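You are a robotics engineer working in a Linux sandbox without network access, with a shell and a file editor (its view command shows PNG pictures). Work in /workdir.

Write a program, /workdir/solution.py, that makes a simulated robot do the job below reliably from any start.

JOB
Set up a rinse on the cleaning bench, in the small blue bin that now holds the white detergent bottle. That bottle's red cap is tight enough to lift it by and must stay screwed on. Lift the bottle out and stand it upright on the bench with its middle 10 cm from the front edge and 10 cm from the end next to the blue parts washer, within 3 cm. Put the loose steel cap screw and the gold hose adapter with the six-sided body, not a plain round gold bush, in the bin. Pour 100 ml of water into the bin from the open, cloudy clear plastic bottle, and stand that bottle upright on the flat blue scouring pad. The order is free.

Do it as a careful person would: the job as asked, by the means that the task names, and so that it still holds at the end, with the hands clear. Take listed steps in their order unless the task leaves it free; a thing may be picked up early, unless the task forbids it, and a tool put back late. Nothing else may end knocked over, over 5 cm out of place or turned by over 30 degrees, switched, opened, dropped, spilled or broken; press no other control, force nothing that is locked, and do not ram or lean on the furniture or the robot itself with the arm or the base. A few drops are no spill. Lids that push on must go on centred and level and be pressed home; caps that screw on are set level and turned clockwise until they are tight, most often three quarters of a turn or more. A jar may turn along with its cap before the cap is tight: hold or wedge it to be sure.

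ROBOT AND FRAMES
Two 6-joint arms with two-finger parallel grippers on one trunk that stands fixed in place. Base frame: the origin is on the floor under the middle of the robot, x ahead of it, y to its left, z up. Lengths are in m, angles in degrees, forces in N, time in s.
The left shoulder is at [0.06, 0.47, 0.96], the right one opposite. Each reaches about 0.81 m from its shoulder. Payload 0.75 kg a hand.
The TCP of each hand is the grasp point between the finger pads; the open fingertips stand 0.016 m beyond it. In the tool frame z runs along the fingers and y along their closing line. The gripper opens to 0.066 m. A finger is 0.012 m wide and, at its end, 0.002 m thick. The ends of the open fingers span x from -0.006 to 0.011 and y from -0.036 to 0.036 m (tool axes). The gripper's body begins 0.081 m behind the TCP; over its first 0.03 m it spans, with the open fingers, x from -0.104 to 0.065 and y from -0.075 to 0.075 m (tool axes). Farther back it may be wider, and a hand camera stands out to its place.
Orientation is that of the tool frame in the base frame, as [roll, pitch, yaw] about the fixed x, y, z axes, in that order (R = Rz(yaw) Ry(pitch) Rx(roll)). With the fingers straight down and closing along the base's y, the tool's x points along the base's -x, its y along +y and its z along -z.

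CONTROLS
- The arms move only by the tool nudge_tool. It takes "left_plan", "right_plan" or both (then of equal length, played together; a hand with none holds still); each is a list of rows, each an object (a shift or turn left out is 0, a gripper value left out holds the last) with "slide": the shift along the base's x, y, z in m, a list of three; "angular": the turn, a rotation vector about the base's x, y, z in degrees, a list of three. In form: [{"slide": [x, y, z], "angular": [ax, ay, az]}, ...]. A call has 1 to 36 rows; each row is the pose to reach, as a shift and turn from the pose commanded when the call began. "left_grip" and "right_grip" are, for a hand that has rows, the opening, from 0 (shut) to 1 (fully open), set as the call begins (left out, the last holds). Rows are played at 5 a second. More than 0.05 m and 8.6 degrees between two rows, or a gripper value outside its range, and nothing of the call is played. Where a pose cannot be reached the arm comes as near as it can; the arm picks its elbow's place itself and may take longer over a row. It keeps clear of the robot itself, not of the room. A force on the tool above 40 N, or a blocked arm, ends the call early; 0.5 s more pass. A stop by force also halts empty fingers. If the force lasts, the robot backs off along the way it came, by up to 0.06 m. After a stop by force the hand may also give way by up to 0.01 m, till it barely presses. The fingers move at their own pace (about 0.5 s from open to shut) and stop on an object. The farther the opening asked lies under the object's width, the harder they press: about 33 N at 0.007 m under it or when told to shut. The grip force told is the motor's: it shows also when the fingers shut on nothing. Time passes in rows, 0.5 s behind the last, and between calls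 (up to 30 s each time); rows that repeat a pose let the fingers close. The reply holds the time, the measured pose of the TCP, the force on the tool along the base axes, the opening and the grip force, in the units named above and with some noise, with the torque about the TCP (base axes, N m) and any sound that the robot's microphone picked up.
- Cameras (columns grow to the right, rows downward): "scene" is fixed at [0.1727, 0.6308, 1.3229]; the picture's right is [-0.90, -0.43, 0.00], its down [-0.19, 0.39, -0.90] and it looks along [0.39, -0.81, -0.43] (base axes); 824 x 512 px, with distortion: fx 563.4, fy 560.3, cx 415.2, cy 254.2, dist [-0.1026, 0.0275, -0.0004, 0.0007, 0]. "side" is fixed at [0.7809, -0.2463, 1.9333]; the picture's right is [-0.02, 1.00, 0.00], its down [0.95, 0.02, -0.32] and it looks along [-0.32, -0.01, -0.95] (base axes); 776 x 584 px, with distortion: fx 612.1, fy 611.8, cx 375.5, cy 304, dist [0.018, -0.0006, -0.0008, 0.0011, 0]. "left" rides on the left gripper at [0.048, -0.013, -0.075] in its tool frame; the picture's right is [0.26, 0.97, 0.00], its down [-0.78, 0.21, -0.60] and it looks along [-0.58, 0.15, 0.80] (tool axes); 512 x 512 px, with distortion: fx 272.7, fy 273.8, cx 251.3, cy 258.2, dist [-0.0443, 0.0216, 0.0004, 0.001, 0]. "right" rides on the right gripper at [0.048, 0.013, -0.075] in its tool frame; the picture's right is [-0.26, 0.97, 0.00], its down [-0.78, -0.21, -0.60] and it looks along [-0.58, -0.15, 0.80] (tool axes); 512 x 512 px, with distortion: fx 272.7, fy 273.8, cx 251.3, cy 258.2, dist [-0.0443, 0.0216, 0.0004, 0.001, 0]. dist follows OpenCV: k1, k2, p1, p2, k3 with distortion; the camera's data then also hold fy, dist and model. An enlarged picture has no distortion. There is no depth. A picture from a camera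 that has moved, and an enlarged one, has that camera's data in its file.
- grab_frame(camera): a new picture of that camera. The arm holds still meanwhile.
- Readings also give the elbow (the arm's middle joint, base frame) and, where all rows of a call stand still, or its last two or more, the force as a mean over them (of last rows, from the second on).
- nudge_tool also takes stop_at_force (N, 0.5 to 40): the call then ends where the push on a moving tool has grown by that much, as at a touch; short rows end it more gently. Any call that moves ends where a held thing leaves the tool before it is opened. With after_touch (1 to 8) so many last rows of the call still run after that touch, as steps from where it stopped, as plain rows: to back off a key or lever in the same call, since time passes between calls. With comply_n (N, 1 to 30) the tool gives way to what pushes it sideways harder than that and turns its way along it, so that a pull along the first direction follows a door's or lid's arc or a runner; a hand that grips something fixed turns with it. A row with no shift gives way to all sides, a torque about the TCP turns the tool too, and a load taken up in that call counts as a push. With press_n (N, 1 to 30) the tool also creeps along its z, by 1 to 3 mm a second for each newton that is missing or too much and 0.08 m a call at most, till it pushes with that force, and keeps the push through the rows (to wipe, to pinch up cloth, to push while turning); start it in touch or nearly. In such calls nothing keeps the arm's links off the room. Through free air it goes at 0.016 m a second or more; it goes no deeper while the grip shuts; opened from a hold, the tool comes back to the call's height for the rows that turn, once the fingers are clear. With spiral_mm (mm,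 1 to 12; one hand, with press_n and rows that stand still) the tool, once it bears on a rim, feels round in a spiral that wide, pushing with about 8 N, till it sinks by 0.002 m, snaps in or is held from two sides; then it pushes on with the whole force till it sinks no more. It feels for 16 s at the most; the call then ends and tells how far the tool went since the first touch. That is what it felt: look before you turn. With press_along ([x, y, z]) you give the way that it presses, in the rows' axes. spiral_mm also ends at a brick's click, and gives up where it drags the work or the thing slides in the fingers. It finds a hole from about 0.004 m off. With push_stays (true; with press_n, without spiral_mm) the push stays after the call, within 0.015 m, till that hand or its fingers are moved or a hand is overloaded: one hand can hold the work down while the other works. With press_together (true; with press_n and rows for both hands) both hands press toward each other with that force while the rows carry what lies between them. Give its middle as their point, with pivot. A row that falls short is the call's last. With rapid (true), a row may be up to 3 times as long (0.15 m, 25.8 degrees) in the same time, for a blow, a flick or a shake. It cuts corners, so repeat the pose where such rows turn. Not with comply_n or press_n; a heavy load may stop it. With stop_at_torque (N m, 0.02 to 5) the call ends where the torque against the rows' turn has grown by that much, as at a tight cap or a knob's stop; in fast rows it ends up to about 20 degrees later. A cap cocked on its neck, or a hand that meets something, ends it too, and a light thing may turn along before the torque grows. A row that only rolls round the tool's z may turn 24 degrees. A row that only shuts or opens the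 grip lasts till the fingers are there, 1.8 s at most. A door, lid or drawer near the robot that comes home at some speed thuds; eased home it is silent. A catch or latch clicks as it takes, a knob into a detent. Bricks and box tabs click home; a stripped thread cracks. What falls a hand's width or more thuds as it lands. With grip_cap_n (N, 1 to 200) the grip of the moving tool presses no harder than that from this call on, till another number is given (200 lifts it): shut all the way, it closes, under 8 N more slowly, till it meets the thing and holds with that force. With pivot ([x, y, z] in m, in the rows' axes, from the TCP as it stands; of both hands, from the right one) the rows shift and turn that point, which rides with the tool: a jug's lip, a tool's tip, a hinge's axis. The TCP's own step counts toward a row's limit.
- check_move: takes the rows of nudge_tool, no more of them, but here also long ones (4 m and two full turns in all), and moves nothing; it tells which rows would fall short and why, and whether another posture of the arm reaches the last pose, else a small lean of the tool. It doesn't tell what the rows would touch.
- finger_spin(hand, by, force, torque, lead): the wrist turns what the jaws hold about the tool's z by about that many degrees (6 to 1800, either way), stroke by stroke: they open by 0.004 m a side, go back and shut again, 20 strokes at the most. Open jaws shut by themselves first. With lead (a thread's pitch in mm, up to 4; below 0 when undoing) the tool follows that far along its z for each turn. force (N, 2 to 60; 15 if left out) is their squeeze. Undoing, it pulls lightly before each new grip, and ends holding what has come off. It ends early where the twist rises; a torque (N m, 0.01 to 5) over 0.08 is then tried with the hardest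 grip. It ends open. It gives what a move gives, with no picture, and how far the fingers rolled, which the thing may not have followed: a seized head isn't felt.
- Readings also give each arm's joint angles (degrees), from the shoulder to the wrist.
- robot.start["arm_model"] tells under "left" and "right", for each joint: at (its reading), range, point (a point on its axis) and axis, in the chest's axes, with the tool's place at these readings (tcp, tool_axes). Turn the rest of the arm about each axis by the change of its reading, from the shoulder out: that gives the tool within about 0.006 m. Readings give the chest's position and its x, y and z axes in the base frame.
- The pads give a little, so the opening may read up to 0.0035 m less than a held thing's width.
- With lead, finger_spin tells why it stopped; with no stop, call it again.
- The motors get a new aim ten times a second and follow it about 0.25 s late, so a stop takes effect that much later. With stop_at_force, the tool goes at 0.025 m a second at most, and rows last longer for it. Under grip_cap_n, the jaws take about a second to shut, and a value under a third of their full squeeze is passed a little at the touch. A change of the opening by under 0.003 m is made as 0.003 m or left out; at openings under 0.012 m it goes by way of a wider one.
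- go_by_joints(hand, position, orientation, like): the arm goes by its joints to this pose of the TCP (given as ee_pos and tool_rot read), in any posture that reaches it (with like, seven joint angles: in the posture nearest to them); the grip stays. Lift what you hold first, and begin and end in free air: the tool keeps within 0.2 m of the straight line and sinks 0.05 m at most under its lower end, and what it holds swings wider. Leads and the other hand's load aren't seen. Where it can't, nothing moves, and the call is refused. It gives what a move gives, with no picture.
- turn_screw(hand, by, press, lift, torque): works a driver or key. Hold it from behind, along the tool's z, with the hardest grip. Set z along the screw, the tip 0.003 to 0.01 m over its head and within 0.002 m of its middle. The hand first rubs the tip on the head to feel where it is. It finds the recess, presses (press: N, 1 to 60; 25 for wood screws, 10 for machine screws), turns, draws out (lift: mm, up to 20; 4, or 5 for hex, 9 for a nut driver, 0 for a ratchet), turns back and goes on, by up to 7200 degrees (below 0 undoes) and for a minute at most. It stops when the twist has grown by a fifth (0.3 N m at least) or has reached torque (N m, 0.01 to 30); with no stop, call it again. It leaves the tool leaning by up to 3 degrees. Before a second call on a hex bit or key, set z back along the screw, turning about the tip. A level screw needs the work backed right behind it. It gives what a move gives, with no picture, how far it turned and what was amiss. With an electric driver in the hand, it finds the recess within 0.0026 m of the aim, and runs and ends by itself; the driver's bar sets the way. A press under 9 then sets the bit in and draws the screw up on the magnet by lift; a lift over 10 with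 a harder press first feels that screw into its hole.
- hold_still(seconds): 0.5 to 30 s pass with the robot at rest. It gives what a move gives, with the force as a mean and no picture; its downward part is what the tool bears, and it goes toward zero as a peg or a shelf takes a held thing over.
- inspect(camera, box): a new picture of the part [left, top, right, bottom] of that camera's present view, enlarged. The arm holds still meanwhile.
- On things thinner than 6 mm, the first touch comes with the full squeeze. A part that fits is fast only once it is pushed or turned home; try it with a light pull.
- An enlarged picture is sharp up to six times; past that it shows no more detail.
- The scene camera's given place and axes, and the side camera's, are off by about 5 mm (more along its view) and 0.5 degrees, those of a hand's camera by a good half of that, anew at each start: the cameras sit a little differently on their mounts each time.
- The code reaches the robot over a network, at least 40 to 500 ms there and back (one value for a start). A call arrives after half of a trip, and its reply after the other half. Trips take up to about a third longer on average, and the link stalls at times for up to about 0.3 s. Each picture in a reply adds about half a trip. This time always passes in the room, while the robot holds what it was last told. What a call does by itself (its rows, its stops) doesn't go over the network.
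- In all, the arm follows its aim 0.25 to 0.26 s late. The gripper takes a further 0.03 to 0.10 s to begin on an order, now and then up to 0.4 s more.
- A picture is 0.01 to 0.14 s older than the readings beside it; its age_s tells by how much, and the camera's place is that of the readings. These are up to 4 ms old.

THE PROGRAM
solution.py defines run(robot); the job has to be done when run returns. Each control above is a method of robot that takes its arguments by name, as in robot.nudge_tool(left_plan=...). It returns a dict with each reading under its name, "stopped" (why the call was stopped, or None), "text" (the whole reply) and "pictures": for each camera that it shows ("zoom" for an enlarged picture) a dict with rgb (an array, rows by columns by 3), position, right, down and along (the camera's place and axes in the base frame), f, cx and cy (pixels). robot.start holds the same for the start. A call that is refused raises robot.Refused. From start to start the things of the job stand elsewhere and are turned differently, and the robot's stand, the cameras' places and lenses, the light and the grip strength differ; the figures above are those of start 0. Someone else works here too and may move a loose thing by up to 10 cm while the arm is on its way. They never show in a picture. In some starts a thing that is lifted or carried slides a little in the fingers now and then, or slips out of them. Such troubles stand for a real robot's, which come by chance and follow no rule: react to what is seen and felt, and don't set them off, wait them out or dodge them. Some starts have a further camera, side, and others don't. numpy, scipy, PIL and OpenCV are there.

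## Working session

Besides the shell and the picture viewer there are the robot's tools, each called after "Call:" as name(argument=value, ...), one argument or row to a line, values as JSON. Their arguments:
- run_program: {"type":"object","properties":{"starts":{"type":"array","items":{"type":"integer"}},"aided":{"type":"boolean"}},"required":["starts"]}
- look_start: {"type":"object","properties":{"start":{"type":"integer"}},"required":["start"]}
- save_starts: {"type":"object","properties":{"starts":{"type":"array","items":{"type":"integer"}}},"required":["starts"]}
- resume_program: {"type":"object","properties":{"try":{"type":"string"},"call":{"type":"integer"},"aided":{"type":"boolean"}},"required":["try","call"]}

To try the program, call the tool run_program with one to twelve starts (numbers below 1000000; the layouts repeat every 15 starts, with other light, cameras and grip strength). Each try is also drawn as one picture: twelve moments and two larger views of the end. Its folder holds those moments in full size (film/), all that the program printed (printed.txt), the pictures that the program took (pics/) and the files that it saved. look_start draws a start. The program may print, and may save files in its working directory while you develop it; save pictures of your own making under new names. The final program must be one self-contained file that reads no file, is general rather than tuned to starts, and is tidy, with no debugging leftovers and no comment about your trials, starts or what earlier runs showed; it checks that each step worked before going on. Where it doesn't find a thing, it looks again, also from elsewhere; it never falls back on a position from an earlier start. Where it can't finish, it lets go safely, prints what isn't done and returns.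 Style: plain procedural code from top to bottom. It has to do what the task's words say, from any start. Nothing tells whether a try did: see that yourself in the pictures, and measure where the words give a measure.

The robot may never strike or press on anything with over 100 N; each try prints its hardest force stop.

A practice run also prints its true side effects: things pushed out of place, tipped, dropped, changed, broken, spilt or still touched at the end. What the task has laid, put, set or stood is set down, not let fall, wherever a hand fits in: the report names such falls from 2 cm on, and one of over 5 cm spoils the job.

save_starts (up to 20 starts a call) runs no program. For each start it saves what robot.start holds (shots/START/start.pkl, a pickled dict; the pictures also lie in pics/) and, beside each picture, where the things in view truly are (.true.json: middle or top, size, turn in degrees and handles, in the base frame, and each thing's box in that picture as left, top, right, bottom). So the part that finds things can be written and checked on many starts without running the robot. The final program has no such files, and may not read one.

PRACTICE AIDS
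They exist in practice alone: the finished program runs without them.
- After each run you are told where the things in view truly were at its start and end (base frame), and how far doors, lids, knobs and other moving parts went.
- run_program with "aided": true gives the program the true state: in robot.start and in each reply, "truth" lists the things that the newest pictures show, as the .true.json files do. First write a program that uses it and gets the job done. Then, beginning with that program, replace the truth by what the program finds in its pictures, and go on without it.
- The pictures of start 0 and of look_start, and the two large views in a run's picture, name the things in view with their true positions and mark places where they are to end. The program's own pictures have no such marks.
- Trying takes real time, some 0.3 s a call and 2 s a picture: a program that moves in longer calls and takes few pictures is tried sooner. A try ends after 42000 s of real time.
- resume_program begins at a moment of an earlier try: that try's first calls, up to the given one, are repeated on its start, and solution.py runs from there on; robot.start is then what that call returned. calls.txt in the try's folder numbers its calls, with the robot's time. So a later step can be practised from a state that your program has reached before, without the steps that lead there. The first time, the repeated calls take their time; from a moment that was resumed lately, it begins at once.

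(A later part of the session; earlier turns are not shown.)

```bash
cd /workdir && awk '$1>=127 && $1<=140' runs/019_start3/dev.txt | cut -c1-210 | grep -v "^[0-9]* route\|best_grasp"; echo; awk '$1>=160 && $1<=173' runs/019_start0/dev.txt | cut -c1-190 | grep -v "^[0-9]* route\|best_grasp"; grep "true scr\|true ada" runs/019_start*/dev.txt | cut -c1-150 | head -12;  awk '$1>=83 && $1<=88' runs/019_start0/dev.txt | cut -c1-150
```

```text
127   r nudge 33  t248 [ 0.377  -0.0387  1.0163] q [ 65  10 107 -85  31 -78] F [ -6. -13.   0.] w 0.066 0.0  stops so far: 3, the hardest at 53 N
128   r nudge 3 {'right_grip': 1.0} t249 [ 0.3769 -0.0382  1.0165] q [ 65  10 107 -85  31 -78] F [ -7. -12.   1.] w 0.066 0.1  stops so far: 3, the hardest at 53 N
129 track right det(394,156,1|45|t0) bin(502,-111,1|-0|t0) pad(577,138,-0|170|t0) ben(293,252,-2|-0|t0) wat(463,20,1|-1|t0) scr(351,-77,-1|79|t0) sup [22, 12, 26, 25, 62, 17] strain 6 [0.5s]
130   r nudge 4  t251 [ 0.4058 -0.0179  0.9911] q [ 63  18 103 -97  30 -67] F [ -8. -12.   2.] w 0.066 0.0  stops so far: 3, the hardest at 53 N
130 settle True err [-3.8  2.4 -0.3] [-0.3  0.1  0.8] [0.0s]
131 track right det(393,156,1|45|t0) bin(502,-111,1|-0|t0) pad(577,138,-0|170|t0) ben(293,252,-2|-0|t0) wat(463,20,1|-1|t0) scr(351,-77,-1|79|t0) sup [8, 12, 22, 17, 54, 24] strain 1 [0.1s]
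132   r nudge 3  t252 [ 0.434  -0.0042  0.9702] q [ 60  24  98 -99  29 -65] F [ -8. -13.   4.] w 0.066 0.0  stops so far: 3, the hardest at 53 N
132 settle True err [-0.9  1.8 -1.5] [-0.2  0.3  0.1] [0.0s]
133 track right det(394,156,1|45|t0) bin(502,-111,1|-0|t0) pad(577,138,-0|170|t0) ben(293,252,-2|-0|t0) wat(463,20,1|-1|t0) sup [5, 12, 19, 17, 52] strain 1 [0.3s]
134   r nudge 3  t254 [0.4633 0.0104 0.949 ] q [  58   31   91 -103   27  -63] F [-10. -11.   4.] w 0.066 0.1  stops so far: 3, the hardest at 53 N
134 settle True err [ 0.1 -0.2 -0.5] [ 0.3 -0.1  0. ] [0.0s]
135 track right bin(502,-111,1|-0|t0) pad(577,138,-0|170|t0) ben(293,251,-2|-0|t0) wat(463,20,1|-1|t0) sup [20, 12, 15, 51] strain 3 [0.3s]
135 settle True err [ 0.8 -0.2 -1.2] [ 0.3 -0.  -0. ] [0.0s]
136 true water bottle in hand [-58.  -3.  30.] foot z 0 map 1
136   r nudge 3 {'right_grip': 0.0} t256 [0.4653 0.0105 0.9515] q [  58   31   91 -103   27  -63] F [ -8. -14.   4.] w 0.0588 22.2  stops so far: 3, the hardest at 53 N
137 true water bottle in hand [-61.  -4.  29.] foot z 0 map 3
137   r nudge 3 {'right_grip': 0.0} t257 [0.4654 0.0107 0.9515] q [  58   31   91 -103   27  -63] F [ -8. -13.   3.] w 0.0588 21.9  stops so far: 3, the hardest at 53 N
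138 true water bottle in hand [-70.  13.   6.] foot z 0 map 3
138   r nudge 5  t260 [0.4659 0.0142 0.9845] q [ 58  28  87 -85  27 -82] F [-1. -5. -1.] w 0.0 17.6 stopped in row 5 (right hand): the held thing left the tool; the commanded pose is now the measured one stops 
138 TROUBLE the right hand has lost its load
138 lose LOST water bottle [0.0s]
139   r nudge 3 {'right_grip': 1.0} t262 [0.4658 0.014  0.9841] q [ 58  28  87 -85  27 -83] F [ 0. -0. -1.] w 0.066 0.2  stops so far: 3, the hardest at 53 N
140   r nudge 32  t270 [ 0.3091 -0.3481  1.1635] q [ 25 -23  94   2  92   0] F [ 1.  2. -7.] w 0.066 0.1  stops so far: 3, the hardest at 53 N
140 attempt STEP ENDS the right hand has lost its load [2.6s]

160 true water bottle in hand [-85. -92.  64.] foot z 47 map 87
160   r nudge 15  t365 [ 0.5811 -0.0128  1.006 ] q [  48   40   62  -58   31 -116] F [-15. -15.  -2.] w 0.0553 32.0  
161 true water bottle in hand [-60.  10.  29.] foot z 47 map 49
161 track right ben(340,203,-1|1|t0) wat(580,-5,48|22|t1) sup [5, 44] strain -9 [3.3s]
162 true water bottle in hand [-60.  10.  30.] foot z 47 map 48
162 track right ben(340,203,-1|1|t0) wat(581,-4,48|23|t1) sup [6, 43] strain -8 [0.1s]
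163 true water bottle in hand [-66.   7.  40.] foot z 38 map 48
163   r nudge 3  t370 [ 0.586  -0.0092  0.9966] q [  48   41   62  -64   29 -110] F [0. 1. 4.] w 0.0553 31.6  
164 true water bottle in hand [-61.  10.  29.] foot z 38 map 38
164 track right ben(340,203,-1|1|t0) wat(587,3,38|23|t1) sup [5, 43] strain -18 [2.3s]
165 true water bottle in hand [-74.  13.  34.] foot z 24 map 38
165   r nudge 3  t373 [ 0.5856 -0.0105  0.9834] q [  48   42   64  -67   28 -107] F [0. 2. 2.] w 0.0553 31.6  
166 true water bottle in hand [-61.  11.  29.] foot z 24 map 24
166 track right bin(554,-146,1|1|t0) ben(340,203,-1|1|t0) wat(587,-2,24|24|t0) sup [5, 6, 43] strain 0 [3.8s]
167 true water bottle in hand [-70.  10.  33.] foot z 14 map 24
167   r nudge 2  t378 [ 0.5863 -0.0111  0.9731] q [  48   42   64  -70   28 -104] F [0. 3. 4.] w 0.0553 31.8  
168 true water bottle in hand [-61.  10.  29.] foot z 14 map 14
168 track right ben(340,203,-1|1|t0) wat(589,-3,15|23|t0) sup [8, 42] strain -9 [3.6s]
169 true water bottle in hand [-70.  10.  32.] foot z 5 map 15
169   r nudge 3  t383 [ 0.586  -0.0119  0.9648] q [  48   43   65  -72   28 -101] F [2. 2. 3.] w 0.0553 31.8  
170 true water bottle in hand [-66.   9.  31.] foot z 0 map 6
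170   r nudge 2  t384 [ 0.5862 -0.0114  0.9599] q [  48   43   66  -73   27 -100] F [0. 2. 3.] w 0.0553 31.5  
171 true water bottle in hand [-61.   9.  30.] foot z 0 map 1
171   r nudge 2  t385 [ 0.5867 -0.0111  0.9597] q [ 48  43  66 -74  27 -99] F [1. 2. 6.] w 0.0553 32.1  
172   r nudge 3 {'right_grip': 1.0} t386 [ 0.5854 -0.0101  0.9569] q [ 48  43  66 -75  26 -98] F [0. 2. 3.] w 0.066 0.0  
173 TRUE MOVE water bottle [ 0.585 -0.013  0.891] -> [ 0.569 -0.022  0.891]
173   r nudge 6  t388 [ 0.5169 -0.0381  0.9982] q [ 52  28  85 -78  30 -94] F [12. 14. -5.] w 0.066 0.0  
runs/019_start0/dev.txt:59 true adapter in hand [ 1.  7. 10.] foot z 0 map -0
runs/019_start0/dev.txt:60 true adapter in hand [0. 6. 9.] foot z 0 map -1
runs/019_start0/dev.txt:61 true adapter in hand [ -0.  11. -32.] foot z 40 map -1
runs/019_start0/dev.txt:62 true adapter in hand [  1.   6. -15.] foot z 63 map 38
runs/019_start0/dev.txt:63 true adapter in hand [1. 6. 9.] foot z 63 map 61
runs/019_start0/dev.txt:64 true adapter in hand [150.  -9. -26.] foot z 117 map 62
runs/019_start0/dev.txt:65 true adapter in hand [14.  3.  8.] foot z 117 map 126
runs/019_start0/dev.txt:66 true adapter in hand [12. -1. 13.] foot z 113 map 125
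runs/019_start0/dev.txt:67 true adapter in hand [13.  2.  8.] foot z 113 map 122
runs/019_start0/dev.txt:68 true adapter in hand [21.  4. 73.] foot z 49 map 122
runs/019_start0/dev.txt:69 true adapter in hand [14.  1.  7.] foot z 49 map 57
runs/019_start0/dev.txt:70 true adapter in hand [20.  3. 54.] foot z 3 map 57
83   r nudge 3  t189 [ 0.3636 -0.1154  0.837 ] q [ 49  27  96   1  50 -54] F [ 1. -0. 10.] w 0.0361 0.1  
83 settle True err [ 1.1 -0.5  1.3] [-0.3 -0.1 -0.2] [0.0s]
84 track right det(440,103,-0|45|t0) ben(341,204,-1|1|t0) sup [11, 15] strain 0 MISSED ['screw'] [0.4s]
84 settle True err [ 0.9 -0.5  1.1] [-0.4 -0.1 -0.1] [0.0s]
85 true screw in hand [ 7.  7. 11.] foot z 0 map -0
85   r nudge 3 {'right_grip': 0.0} t191 [ 0.3626 -0.1142  0.8362] q [ 49  28  96   2  50 -54] F [-6. -6.  6.] w 0.0105 33.3  
86 true screw in hand [ 9.  6. 10.] foot z 0 map -1
86   r nudge 3 {'right_grip': 0.0} t192 [ 0.3627 -0.1142  0.8362] q [ 49  28  96   2  50 -54] F [-5. -6.  5.] w 0.0105 33.0  
87 true screw in hand [ 12.  13. -33.] foot z 40 map -1
87   r nudge 6  t194 [ 0.3544 -0.1258  0.8769] q [ 49  23  94   2  58 -54] F [ 0.  2. -9.] w 0.0105 33.0  
88 true screw in hand [  7.   4. -12.] foot z 62 map 40
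88   r nudge 2  t195 [ 0.3549 -0.1273  0.8993] q [ 49  21  93   2  62 -54] F [ 1.  0. -9.] w 0.0105 33.2  
```

```bash
cd /workdir; ls; wc -l src/*.py; cat src/10_head.py src/20_shapes.py
```

```text
dev
old
pics
runs
shots
solution.py
src
start0
   10 src/10_head.py
   81 src/20_shapes.py
  337 src/30_vision.py
  128 src/35_find.py
   83 src/40_arm.py
  123 src/45_room.py
  135 src/50_move.py
   99 src/55_look.py
  244 src/60_handle.py
   81 src/70_steps.py
  175 src/75_water.py
   42 src/90_run.py
 1538 total
import itertools

import cv2
import numpy as np
from scipy.spatial.transform import Rotation

UP = np.array([0.0, 0.0, 1.0])
BENCH, SLAB, BIN_FLOOR, PAD_TOP = 0.82, 0.03, 0.003, 0.009
OPEN = 0.066
FAR = 20.0


# ------------------------------------------------------------------ shapes

def turn(vector):
    return Rotation.from_rotvec(vector).as_matrix()


def yawed(degrees):
    return turn(UP * np.radians(degrees))


def heading(axes):
    return np.degrees(np.arctan2(axes[1, 0], axes[0, 0]))


def unit(vector):
    return vector / (np.linalg.norm(vector, axis=-1, keepdims=True) + 1e-12)


def ring(radius, z, sides=32):
    a = np.arange(sides) * 2 * np.pi / sides
    return np.c_[radius * np.cos(a), radius * np.sin(a), np.full(sides, z)]


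def lathe(*profile, sides=32):
    return np.vstack([ring(radius, z, sides) for radius, z in profile])


def lying(points, height):
    return points[:, [2, 0, 1]] + UP * height


def oblong(length, width, corner, *heights):
    a = (np.arange(24) + 0.5) * np.pi / 12
    x = np.sign(np.cos(a)) * (length / 2 - corner) + corner * np.cos(a)
    y = np.sign(np.sin(a)) * (width / 2 - corner) + corner * np.sin(a)
    return np.vstack([np.c_[x, y, np.full(24, z)] for z in heights])


def finger(side, opening, back):
    """One finger in the tool frame, from its tip to so far behind the tip."""
    return np.array([[x, side * (opening / 2 + y), 0.0163 - depth] for depth in (0.0, back)
                     for x in (-0.0013 - 0.36 * depth, 0.0088 + 0.245 * depth) for y in (-0.0005, 0.001 + 0.3 * depth)])


# A tint weighs the colour channels so that the inside of an outline exceeds the outside.
RED, BLUE, GOLD = (1.0, -0.5, -0.5), (-1.0, 0.0, 1.0), (1.0, 0.0, -1.0)
BLACK, PALE, BRIGHT = (-0.3, -0.3, -0.3), (0.4, 0.1, 0.0), (1.5, 1.5, 1.5)

# Each thing, from the middle of its foot: convex solids with their tints, further visible
# rings, the turn in degrees after which it looks the same (0 for round things), and the radius
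# that it covers on the bench at the least.
SHAPES = {
    "detergent": dict(
        solids=[(lathe((0.0205, 0.1905), (0.0205, 0.204), (0.0188, 0.206)), RED),
                (lathe((0.0168, 0.174), (0.0168, 0.1905)), None),
                (lathe((0.032, 0.0), (0.036, 0.005), (0.036, 0.136), (0.0168, 0.174)), None)],
        rings=[], period=0, radius=0.036),
    "water bottle": dict(
        solids=[(lathe((0.035, 0.0), (0.0386, 0.002), (0.04, 0.0062), (0.04, 0.1085), (0.0277, 0.131)), None),
                (lathe((0.0277, 0.131), (0.0277, 0.142)), None)],
        rings=[ring(0.0272, 0.142), ring(0.0277, 0.131)], period=0, radius=0.04),
    "bin": dict(
        solids=[(np.vstack([oblong(0.17, 0.125, 0.013, 0.046, 0.0575), oblong(0.1665, 0.1215, 0.013, 0.06)]), BLUE),
                (np.vstack([oblong(0.152, 0.107, 0.012, 0.046), oblong(0.133, 0.088, 0.012, 0.0)]), BLUE)],
        rings=[], period=180, radius=0.05),
    "pad": dict(solids=[(oblong(0.15, 0.1, 0.006, 0.001, 0.008), BLUE)], rings=[], period=180, radius=0.045),
    "adapter": dict(
        solids=[(lathe((0.0155, 0.0), (0.0155, 0.0103), sides=6), GOLD),
                (lathe((0.0098, 0.0103), (0.0098, 0.0295), (0.0062, 0.0375), sides=16), GOLD)],
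        rings=[], period=60, radius=0.013),
    "screw": dict(
        solids=[(lying(lathe((0.0088, -0.023), (0.0088, -0.011), sides=16), 0.009), BRIGHT),
                (lying(lathe((0.0058, -0.011), (0.0055, 0.022), sides=16), 0.008), BRIGHT)],
        rings=[], period=360, radius=0.008),
    "bench": dict(solids=[], rings=[], period=0),
    "fingers": dict(solids=[(finger(side, OPEN, 0.03), BLACK) for side in (1, -1)], rings=[], period=0),
}
BOTTLES = ("detergent", "water bottle")
TOGETHER = [{"bin", "detergent"}, {"pad", "water bottle"}]
```

```bash
cd /workdir; cat src/30_vision.py src/35_find.py
```

```text
# ------------------------------------------------------------------ pictures

def view_of(picture):
    """A picture with its camera's data, ready for measuring."""
    return dict(rgb=picture["rgb"], log=np.log(picture["rgb"].astype(np.float32) + 12), blurs={},
                position=np.array(picture["position"], float),
                axes=np.c_[picture["right"], picture["down"], picture["along"]],
                focal=np.array([picture["f"], picture.get("fy", picture["f"])]),
                centre=np.array([picture["cx"], picture["cy"]]),
                dist=picture.get("dist", np.zeros(5)),
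                size=np.array(picture["rgb"].shape[1::-1]))


def fixed_view(picture):
    """A view from the scene camera; what is black in it counts as hidden by the robot."""
    view = view_of(picture)
    smooth = cv2.blur(view["rgb"], (3, 3)).astype(np.float32)
    high, low = smooth.max(2), smooth.min(2)
    black = (high < 0.42 * np.percentile(high, 80)) & (high - low < 0.3 * high + 6)
    black = cv2.morphologyEx(black.astype(np.uint8), cv2.MORPH_OPEN, np.ones((5, 5), np.uint8))
    return dict(view, camera="scene", free=FAR * (1 - cv2.dilate(black, np.ones((9, 9), np.uint8)).astype(np.float32)),
                twists=loose(view["position"], view["axes"]), slots=SLOTS["scene"])


def hand_view(picture, hand, tool, joints, angles, opening):
    """A view from a hand's camera, which errs with the arm's joints and with its mount."""
    view = view_of(picture)
    free = np.full(view["rgb"].shape[:2], FAR, np.float32)
    for side in (1, -1):
        paint(view, free, finger(side, opening, 0.06) @ tool[1].T + tool[0], 0.0, 0.036)
    return dict(view, camera=hand, free=free, angles=np.delete(angles, 2), twists=np.vstack([joints, loose(view["position"], tool[1])]),
                slots=np.r_[SLOTS[hand + " arm"], SLOTS[hand + " camera"]])


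def paint(view, image, points, value, margin):
    """Fill the convex outline of the points, grown by the margin (radians)."""
    hull = cv2.convexHull(np.clip(project(view, points), -9000, 9000).astype(np.int32))
    cv2.fillConvexPoly(image, hull, value)
    cv2.polylines(image, [hull], True, value, int(2 * margin * view["focal"][0]) + 1)


def distance(view, thing):
    return float(np.linalg.norm((thing["foot"] - view["position"])[:2]))


def furnished(view, things):
    """The view, knowing how far each pixel is free of these things."""
    free = np.full_like(view["free"], FAR)
    for thing in sorted(things, key=lambda thing: -distance(view, thing)):
        for hull in hulls(view, thing):
            if ((hull - view["position"]) @ view["axes"][:, 2] > 0).any():
                paint(view, free, hull, FAR / 2 if thing["kind"] == "pad" else distance(view, thing), 0.008)
    return dict(view, free=np.minimum(free, view["free"]))


def project(view, points):
    local = (points - view["position"]) @ view["axes"]
    xy = np.clip(local[..., :2] / np.maximum(local[..., 2:], 1e-3), -3, 3)
    x, y = xy[..., 0], xy[..., 1]
    k1, k2, p1, p2 = view["dist"][:4]
    r = x * x + y * y
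    scale = 1 + k1 * r + k2 * r * r
    bent = np.stack([x * scale + 2 * p1 * x * y + p2 * (r + 2 * x * x),
                     y * scale + p1 * (r + 2 * y * y) + 2 * p2 * x * y], -1)
    return view["centre"] + view["focal"] * bent


def sample(image, pixels):
    flat = pixels.astype(np.float32).reshape(-1, pixels.shape[-2], 2)
    values = cv2.remap(image, flat, None, cv2.INTER_LINEAR, borderMode=cv2.BORDER_REPLICATE)
    return values.reshape(pixels.shape[:-1] + image.shape[2:])


def blurred(view, sigma):
    if sigma not in view["blurs"]:
        view["blurs"][sigma] = cv2.GaussianBlur(view["log"], (0, 0), sigma)
    return view["blurs"][sigma]


def visible(view, thing, pixels):
    """At which pixels nothing hides the thing; whatever is flat needs the bare bench."""
    need = {"screw": FAR - 1, "bench": FAR - 1, "pad": FAR / 4}.get(thing["kind"], distance(view, thing) + 0.02)
    return (sample(view["free"], pixels) > need) & (pixels > 3).all(-1) & (pixels < view["size"] - 4).all(-1)


def placed(thing, points):
    return points @ thing["axes"].T + thing["foot"]


def hulls(view, thing):
    """For each solid of a thing, the corners of its silhouette, in space."""
    result = []
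    for points, _ in SHAPES[thing["kind"]]["solids"]:
        points = placed(thing, points)
        rays = unit(points - view["position"])
        ahead = unit(rays.mean(0))
        right = unit(np.cross([0.3, 0.5, 0.8], ahead))
        flat = rays @ np.c_[right, np.cross(ahead, right)] / np.maximum(rays @ ahead, 0.02)[:, None]
        result.append(points[cv2.convexHull((1000 * flat).astype(np.float32), returnPoints=False)[:, 0]])
    return result


def within(view, hull, points, margin):
    """Which points appear inside a silhouette that is grown by the margin (pixels)."""
    rays = hull - view["position"]
    outward = unit(np.cross(np.roll(rays, -1, 0), rays))
    return (unit(points - view["position"]) @ outward.T).max(-1) < margin / view["focal"][0]


def contours(view, thing):
    """The lines in space at which a thing may show an edge, with their tints."""
    if thing["kind"] == "bench":
        eye = (view["position"] - thing["foot"]) @ thing["axes"]
        run = np.linspace(0.01, 0.5, 25)[:, None]
        return [(placed(thing, run * [0, -1, 0] - UP * SLAB * (eye[0] < 0)), None),
                (placed(thing, run * [1, 0, 0] - UP * SLAB * (eye[1] > 0)), PALE)]
    shape = SHAPES[thing["kind"]]
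    loops = [(hull, tint) for hull, (_, tint) in zip(hulls(view, thing), shape["solids"])]
    loops += [(placed(thing, points), None) for points in shape["rings"]]
    return [(np.vstack([points, points[:1]]), tint) for points, tint in loops]


def outline(view, thing, piece):
    """The edges that a thing shows, cut into short pieces: five points each, their normals, and the tints."""
    lines = contours(view, thing)
    own = [points[:-1] for points, _ in lines[:len(SHAPES[thing["kind"]]["solids"])]]
    pieces = []
    for index, (points, tint) in enumerate(lines):
        pixels = 700 * points if thing["kind"] == "bench" else np.clip(project(view, points), -view["size"], 2 * view["size"])
        run = np.r_[0, np.cumsum(np.linalg.norm(np.diff(pixels, axis=0), axis=1) + 1e-6)]
        count = int(np.clip(run[-1] / piece, 6, 160))
        at = (np.arange(count * 5) + 0.5) * run[-1] / (count * 5)
        side = np.searchsorted(run, at) - 1
        along = points[side + 1] - points[side]
        spots = points[side] + ((at - run[side]) / (run[side + 1] - run[side]))[:, None] * along
        tangent = unit(project(view, spots + 1e-4 * unit(along)) - project(view, spots))
        normals = np.c_[tangent[:, 1], -tangent[:, 0]].reshape(count, 5, 2)
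        spots = spots.reshape(count, 5, 3)
        keep = np.ones(count, bool)
        if thing["kind"] == "fingers":
            keep &= (spots[:, 2] - thing["foot"]) @ thing["axes"][:, 2] > -0.005
        for other, hull in enumerate(own):
            if index < len(own) and other != index and (tint is None or lines[other][1] is not None):
                keep &= ~within(view, hull, spots[:, 2], 0.3)
        pieces.append((spots[keep], normals[keep], np.tile(tint or (0.0, 0.0, 0.0), (keep.sum(), 1))))
    return [np.concatenate(part) for part in zip(*pieces)]


def strength(step, tints):
    """How clearly colour steps across an outline (inside less outside) mark an edge; 1 is just visible."""
    tinted = np.maximum((step * tints).sum(-1), 0) / 0.06
    plain = np.sqrt((step * step).sum(-1)) / 0.02
    return np.where(tints.any(-1), tinted, plain)


def span(view, thing):
    """The side, in pixels, of a square as large as the thing appears."""
    pixels = project(view, np.vstack([points for points, _ in contours(view, thing)]))
    pixels = np.clip(pixels, -view["size"], 2 * view["size"]).astype(np.float32)
    return np.sqrt(cv2.contourArea(cv2.convexHull(pixels))) + 1


def blur_for(view, thing):
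    return float(2 ** np.clip(np.round(np.log2(span(view, thing) / 40)), 0, 1 if thing["kind"] == "bench" else 3))


def rate(view, thing, shifts, sigma):
    """The evidence for the thing, shifted by each of the shifts: up to 1, and 0 where it is hidden."""
    points, normals, tints = outline(view, thing, np.clip(span(view, thing) / 7, 3.0, 25.0))
    pixels, normals = project(view, points[:, 2] + shifts[:, None]), normals[:, 2]
    seen = visible(view, thing, pixels)
    if thing["kind"] == "screw":
        return np.where(seen, shadow_line(view, thing, pixels, normals), 0).mean(1)
    image, normal, tangent = blurred(view, sigma), normals * sigma, normals[:, ::-1] * [-sigma, sigma]
    across = strength(sample(image, pixels - normal) - sample(image, pixels + normal), tints)
    along = sample(image, pixels - tangent) - sample(image, pixels + tangent)
    along = np.maximum(strength(along, tints), strength(-along, tints))
    weight = np.where((tints == RED).all(1), 3.0, 1.0)
    return np.where(seen, across ** 2 / (across ** 2 + 6 * along ** 2 + 1.5) - 0.25, 0) @ weight / weight.sum() / 0.75


def shadow_line(view, thing, pixels, normals):
    """Steel is as grey as the bench: it shows by a dark line round it, with even grey on both sides."""
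    millimetre = view["focal"][0] / np.linalg.norm(thing["foot"] - view["position"]) / 1000
    image = blurred(view, float(2 ** np.clip(np.round(np.log2(1.2 * millimetre)), 0, 3)))
    inside, line, outside = [sample(image, pixels + normals * millimetre * offset) for offset in (-5, 0.5, 12)]
    depth = np.minimum(inside.mean(-1), outside.mean(-1)) - line.mean(-1)
    grey = np.median(outside, 1, keepdims=True)
    tinge = inside - grey - (inside - grey).mean(-1, keepdims=True)
    return np.clip(depth / (0.04 + np.abs(outside - grey).mean(-1) + 0.5 * np.abs(tinge).sum(-1)), -0.5, 1)


def nearest_edges(view, pixels, normals, tints, reach):
    """For each piece of an outline, how far outward its edge lies and how clear that edge is."""
    offsets = np.arange(-reach - 2, reach + 3)
    values = sample(blurred(view, 0.8 if reach < 8 else 1.6), pixels[:, :, None] + offsets[:, None] * normals[:, :, None]).mean(1)
    profile = strength(values[:, :-2] - values[:, 2:], tints[:, None])
    before, peak, after = profile[:, :-2], profile[:, 1:-1], profile[:, 2:]
    offsets = offsets[2:-2]
    clear = peak ** 2 / (peak ** 2 + 0.6) * ((peak >= before) & (peak > after))
    best = (clear * np.sqrt(peak) * np.exp(-(offsets / reach) ** 2)).argmax(1)[:, None]
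    before, peak, after, clear = [np.take_along_axis(a, best, 1)[:, 0] for a in (before, peak, after, clear)]
    return offsets[best[:, 0]] + np.clip(0.5 * (before - after) / (before - 2 * peak + after - 1e-9), -0.5, 0.5), clear


# ------------------------------------------------------------------ the map
#
# The map is one Kalman filter over the errors of both arms' joints, the cameras' mounts and the
# poses of the things, six numbers each. A twist is a point, an axis to turn about and a slide.

DOUBTS = {"left arm": np.radians([1.0, 1.0, 1.2, 2.5, 2.0, 3.0]), "right arm": np.radians([1.0, 1.0, 1.2, 2.5, 2.0, 3.0]),
          "left camera": np.r_[[0.002] * 3, np.radians([0.3] * 3)], "right camera": np.r_[[0.002] * 3, np.radians([0.3] * 3)],
          "scene": np.r_[0.005, 0.005, 0.01, np.radians([0.5] * 3)]}
SLOTS = {name: np.arange(6) + 6 * index for index, name in enumerate(list(DOUBTS) + list(SHAPES))}


def empty_map():
    doubts = np.concatenate(list(DOUBTS.values()) + [np.zeros(6 * len(SHAPES))])
    return dict(errors=np.zeros(len(doubts)), spread=np.diag(doubts ** 2), things={}, angles={})


def suppose(world, kind, foot, axes, doubt, lever=np.zeros(3)):
    """The map with a thing put into it afresh.

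    The doubt is sideways and upward (m), tilt and turn (degrees); it holds at the lever's end from the foot.
    """
    spread, slots = world["spread"].copy(), SLOTS[kind]
    root = np.diag(np.r_[doubt[0], doubt[0], doubt[1], np.radians([doubt[2], doubt[2], doubt[3]])])
    root[:3, 3:] = np.cross(lever, root[3:, 3:]).T
    spread[slots] = spread[:, slots] = 0
    spread[np.ix_(slots, slots)] = root @ root.T
    thing = dict(kind=kind, foot=np.array(foot, float), axes=axes, support=0.0, seen=0.0)
    return dict(world, spread=spread, things={**world["things"], kind: thing})


def hitched(world, kind, twists, slots):
    """The map in which a thing errs along with the joints that carry it."""
    link = np.eye(len(world["errors"]))
    link[np.ix_(SLOTS[kind], slots)] = np.c_[np.cross(twists[:, 1], world["things"][kind]["foot"] - twists[:, 0]), twists[:, 1]].T
    return dict(world, spread=link @ world["spread"] @ link.T)


def forget(world, kind):
    return dict(world, things={name: thing for name, thing in world["things"].items() if name != kind})


def others(world, kind):
    return [thing for name, thing in world["things"].items() if name != kind and kind != "fingers"]


def loose(point, axes):
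    """The twists of a body that may slide along these axes and turn about them."""
    return np.array([[point, 0 * axis, axis] for axis in axes.T] + [[point, axis, 0 * axis] for axis in axes.T])


def twisted(point, axes, twists, amounts):
    for (centre, axis, slide), amount in zip(twists[::-1], amounts[::-1]):
        swing = turn(axis * amount)
        point, axes = centre + swing @ (point - centre) + slide * amount, swing @ axes
    return point, axes


def corrected(world, view):
    position, axes = twisted(view["position"], view["axes"], view["twists"], world["errors"][view["slots"]])
    return dict(view, position=position, axes=axes)


def motion(view, thing, points):
    """How points of a thing move against the camera with each number of the map."""
    result = np.zeros((len(points), 3, 6 * len(SLOTS)))
    for sign, slots, twists in ((-1, view["slots"], view["twists"]), (1, SLOTS[thing["kind"]], loose(thing["foot"], np.eye(3)))):
        result[:, :, slots] = sign * (np.cross(twists[:, 1], points[:, None] - twists[:, 0]) + twists[:, 2]).transpose(0, 2, 1)
    return result


def advanced(world, change):
    things = {kind: dict(thing, foot=thing["foot"] + change[SLOTS[kind][:3]], axes=turn(change[SLOTS[kind][3:]]) @ thing["axes"])
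              for kind, thing in world["things"].items()}
    return dict(world, errors=world["errors"] + change, things=things)


def fit(world, view, kinds, reach, start=None):
    """The map after pulling these things onto the edges that lie within reach (pixels) in the view.

    start is a first guess of the change. A thing's "seen" becomes the share of its outline that is in
    the open, its "support" the number of pieces that lie on an edge, and the map's "merit" rates the fit.
    """
    values, vectors = np.linalg.eigh(world["spread"])
    root = (vectors * np.sqrt(np.maximum(values, 0)))[:, values > 1e-12]
    state = np.zeros(root.shape[1]) if start is None else np.linalg.lstsq(root, start, rcond=None)[0]
    reaches = [reach] + [r for r in (24, 12, 6) if r < reach] + [4, 3, 3]
    for stage, reach in enumerate(reaches, 1):
        result = advanced(world, root @ state)
        now = corrected(result, view)
        if stage in (1, len(reaches) - 2):
            scenes = {kind: furnished(now, others(result, kind)) for kind in kinds}
        rows, misses, weights = [np.zeros((0, len(state)))], [np.zeros(0)], [np.zeros(0)]
        for kind in kinds:
            thing = result["things"][kind]
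            thing.update(seen=0.0, support=0.0)
            points, normals, tints = outline(now, thing, np.clip(span(now, thing) / 12, 4, 14))
            pixels = project(now, points)
            seen = visible(scenes[kind], thing, pixels).all(1)
            if seen.sum() < 4:
                continue
            points, normals, tints, pixels = points[seen], normals[seen], tints[seen], pixels[seen]
            miss, clear = nearest_edges(now, pixels, normals, tints, int(reach))
            thing.update(seen=seen.mean(), support=float(np.sum(clear * np.exp(-(miss / 1.6) ** 2))))
            slope = np.stack([((project(now, points[:, 2] + 1e-4 * axis) - pixels[:, 2]) * normals[:, 2]).sum(1) / 1e-4
                              for axis in np.eye(3)], 1)
            rows.append(np.einsum("na,nas->ns", slope, motion(now, thing, points[:, 2])) @ root)
            misses.append(miss)
            weights.append(clear)
        rows, misses, weights = np.vstack(rows), np.concatenate(misses), np.concatenate(weights)
        step = np.zeros(len(state))
        for scale in np.maximum(reach / np.array([1, 2, 3, 4, 4]), 1.2):
            weight = weights / (1 + ((rows @ step - misses) / scale) ** 2) ** 2 / max(1.0, reach / 4) ** 2
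            firmness = rows.T @ (rows * weight[:, None]) + np.eye(len(state))
            step = np.linalg.solve(firmness, rows.T @ (weight * misses) - state)
        if stage == len(reaches):
            merit = sum(result["things"][kind]["support"] for kind in kinds) - state @ state / 2
            return dict(result, spread=root @ np.linalg.solve(firmness, root.T), merit=merit)
        state = state + step


def next_view(world, view):
    """The map as it holds for a new picture: a joint's error changes as it turns, and no thing is known quite exactly."""
    play, camera = np.zeros(len(world["errors"])), view["camera"]
    if "angles" in view:
        turned = np.abs(view["angles"] - world["angles"].get(camera, view["angles"]))
        play[SLOTS[camera + " arm"]] = np.radians(0.1 + 0.009 * turned)
        world = dict(world, angles={**world["angles"], camera: view["angles"]})
    for kind in world["things"]:
        play[SLOTS[kind][:2]] = 0.0003
    return dict(world, spread=world["spread"] + np.diag(play ** 2))


# ------------------------------------------------------------------ finding things

# The evidence that a thing in full view gives at the least.
PROOF = {"detergent": 0.28, "water bottle": 0.18, "bin": 0.35, "pad": 0.48, "adapter": 0.3, "screw": 0.08, "bench": 0.2}
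COLOURED = ("detergent", "bin", "adapter", "pad")


def grid(low, high, step):
    counts = np.maximum(np.ceil((np.array(high) - low) / step), 1).astype(int)
    axes = [a + (np.arange(n) + 0.5) * (b - a) / n for a, b, n in zip(low, high, counts)]
    return np.stack(np.meshgrid(*axes, indexing="ij"), -1).reshape(-1, len(axes))


def faces(view, point):
    return (point - view["position"]) @ view["axes"][:, 2] > 0.03 and np.abs(project(view, point) / view["size"] - 0.5).max() < 0.8


def evidence(world, view, kind):
    """How much the picture speaks for the thing where the map has it."""
    camera = furnished(corrected(world, view), others(world, kind))
    return float(rate(camera, world["things"][kind], np.zeros((1, 3)), 1.0)[0])


def search(world, views, kind, low, high, height):
    """Look for a thing that stands at a height within a rectangle. Returns the map with the best find, and the summed evidence."""
    period = SHAPES[kind]["period"]
    apart = [thing for thing in others(world, kind) if "bench" not in (kind, thing["kind"]) and {kind, thing["kind"]} not in TOGETHER]
    cameras = [furnished(corrected(world, view), others(world, kind)) for view in views]
    tiles = grid(low, high, 0.09)
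    half = tiles[0] - low
    trials = []
    for tile, yaw in itertools.product(tiles, np.arange(0, period or 1, 10 if period == 180 else 20)):
        thing = dict(kind=kind, foot=np.r_[tile, height], axes=yawed(yaw))
        facing = [(view, blur_for(view, thing)) for view in cameras if kind == "bench" or faces(view, thing["foot"] + 0.02 * UP)]
        if not facing:
            continue
        step = np.mean([1.6 * blur * np.linalg.norm(thing["foot"] - view["position"]) / view["focal"][0] for view, blur in facing])
        shifts = grid(np.r_[-half, 0], np.r_[half, 0], max(step, 0.0025))
        scores = sum(rate(view, thing, shifts, blur) for view, blur in facing)
        for other in apart:
            gap = np.linalg.norm((thing["foot"] + shifts - other["foot"])[:, :2], axis=1)
            scores[gap < SHAPES[kind]["radius"] + SHAPES[other["kind"]]["radius"]] = -1
        trials.append((scores.max(), thing["foot"] + shifts[scores.argmax()], thing["axes"]))
    finds, tried = [(world, 0.0)], []
    for _, foot, axes in sorted(trials, key=lambda trial: -trial[0]):
        if len(tried) < 5 and sum(np.linalg.norm(foot - earlier) < 0.012 for earlier in tried) < 2:
            tried.append(foot)
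            trial, score = suppose(world, kind, foot, axes, [0.03, 0.0005, 0.1, 10 if period else 1]), 0.0
            for view in views:
                trial = fit(next_view(trial, view), view, list(trial["things"]), max(4 * blur_for(view, trial["things"][kind]), 6))
                score += evidence(trial, view, kind)
            finds.append((trial, score))
    return max(finds, key=lambda find: find[1])


def first_guesses(world, view):
    """Changes of the map that spread a large, ill-known thing over where it may appear, and their spacing in pixels."""
    now, shown = corrected(world, view), []
    for thing in world["things"].values():
        points = outline(now, thing, 12)[0][:, 2]
        points = points[visible(now, thing, project(now, points)[None])[0]]
        if len(points) > 2 and thing["kind"] != "bench":
            middle = points.mean(0)
            slope = (project(now, middle + 1e-4 * np.eye(3)) - project(now, middle)).T / 1e-4 @ motion(now, thing, middle[None])[0]
            shown.append((len(points) * np.trace(slope @ world["spread"] @ slope.T), slope))
    if not shown:
        return [None], 8
    slope = max(shown, key=lambda item: item[0])[1]
    doubt = slope @ world["spread"] @ slope.T
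    step = max(8.0, 0.8 * np.sqrt(np.linalg.eigvalsh(doubt)[-1]))
    offsets = step * np.array(list(itertools.product(range(-3, 4), repeat=2)))
    pulls = offsets @ np.linalg.inv(doubt)
    return pulls[(pulls * offsets).sum(1) < 7] @ slope @ world["spread"], step


def track(world, view, sure=()):
    """The map after a new picture, the things that it confirms, and those that it should show but does not."""
    world, kinds, missed = next_view(world, view), list(world["things"]), []
    starts, step = first_guesses(world, view)
    while True:
        trial = max((fit(world, view, kinds, 1.2 * step, start) for start in starts), key=lambda trial: trial["merit"])
        seen = {kind: trial["things"][kind]["seen"] for kind in kinds}
        doubtful = [kind for kind in kinds if seen[kind] > 0 and kind not in sure and evidence(trial, view, kind) < PROOF[kind] * seen[kind]]
        if not doubtful:
            return trial, [kind for kind in kinds if trial["things"][kind]["support"] > 5], missed
        kinds = [kind for kind in kinds if kind not in doubtful]
        missed += [kind for kind in doubtful if seen[kind] > 0.4]


def fit_mount(world, view, tool, pictures):
    """Find how a hand's camera sits, from its open fingers; the brightest of several pictures shows them best."""
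    view = dict(view, log=np.log(np.max(pictures, 0).astype(np.float32) + 12), blurs={}, free=np.full_like(view["free"], FAR),
                twists=view["twists"][6:], slots=view["slots"][6:])
    trial = fit(suppose(world, "fingers", *tool, [0, 0, 0, 0]), view, ["fingers"], 24)
    return forget(trial, "fingers") if trial["things"]["fingers"]["support"] > 10 else world


def zone(world, kind):
    """The rectangle in which a thing can be at the start, and the height of its foot."""
    things, height = world["things"], BENCH + BIN_FLOOR * (kind == "detergent")
    if kind == "bench":
        return np.array([0.2, 0.08]), np.array([0.44, 0.42]), height
    if kind == "bin" and "detergent" in things and len(things) == 1:
        return things["detergent"]["foot"][:2] - 0.045, things["detergent"]["foot"][:2] + 0.045, height
    if "bench" in things:
        return things["bench"]["foot"][:2] + [0.0, -0.47], things["bench"]["foot"][:2] + [0.5, 0.0], height
    return np.array([0.26, -0.28]), np.array([0.8, 0.35]), height


def build_map(world, views, stowed):
    """Find the coloured things picture by picture, which corrects the cameras, then the faint ones in all at once."""
    for view in views:
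        world = track(world, view)[0]
        for kind in COLOURED:
            if kind not in world["things"] and kind not in stowed:
                trial, score = search(world, [view], kind, *zone(world, kind))
                world = trial if score > 0.5 else world
    for kind in ("bench", "detergent", "bin", "pad", "adapter", "water bottle", "screw"):
        if kind not in world["things"] and kind not in stowed:
            trial, score = search(world, views, kind, *zone(world, kind))
            if kind == "water bottle" and "pad" in world["things"]:
                middle = world["things"]["pad"]["foot"]
                trial, score = max((trial, score), search(world, views, kind, middle[:2] - 0.04, middle[:2] + 0.04, BENCH + PAD_TOP),
                                   key=lambda find: find[1])
            world = trial if score > 0.9 else world
    return world
```

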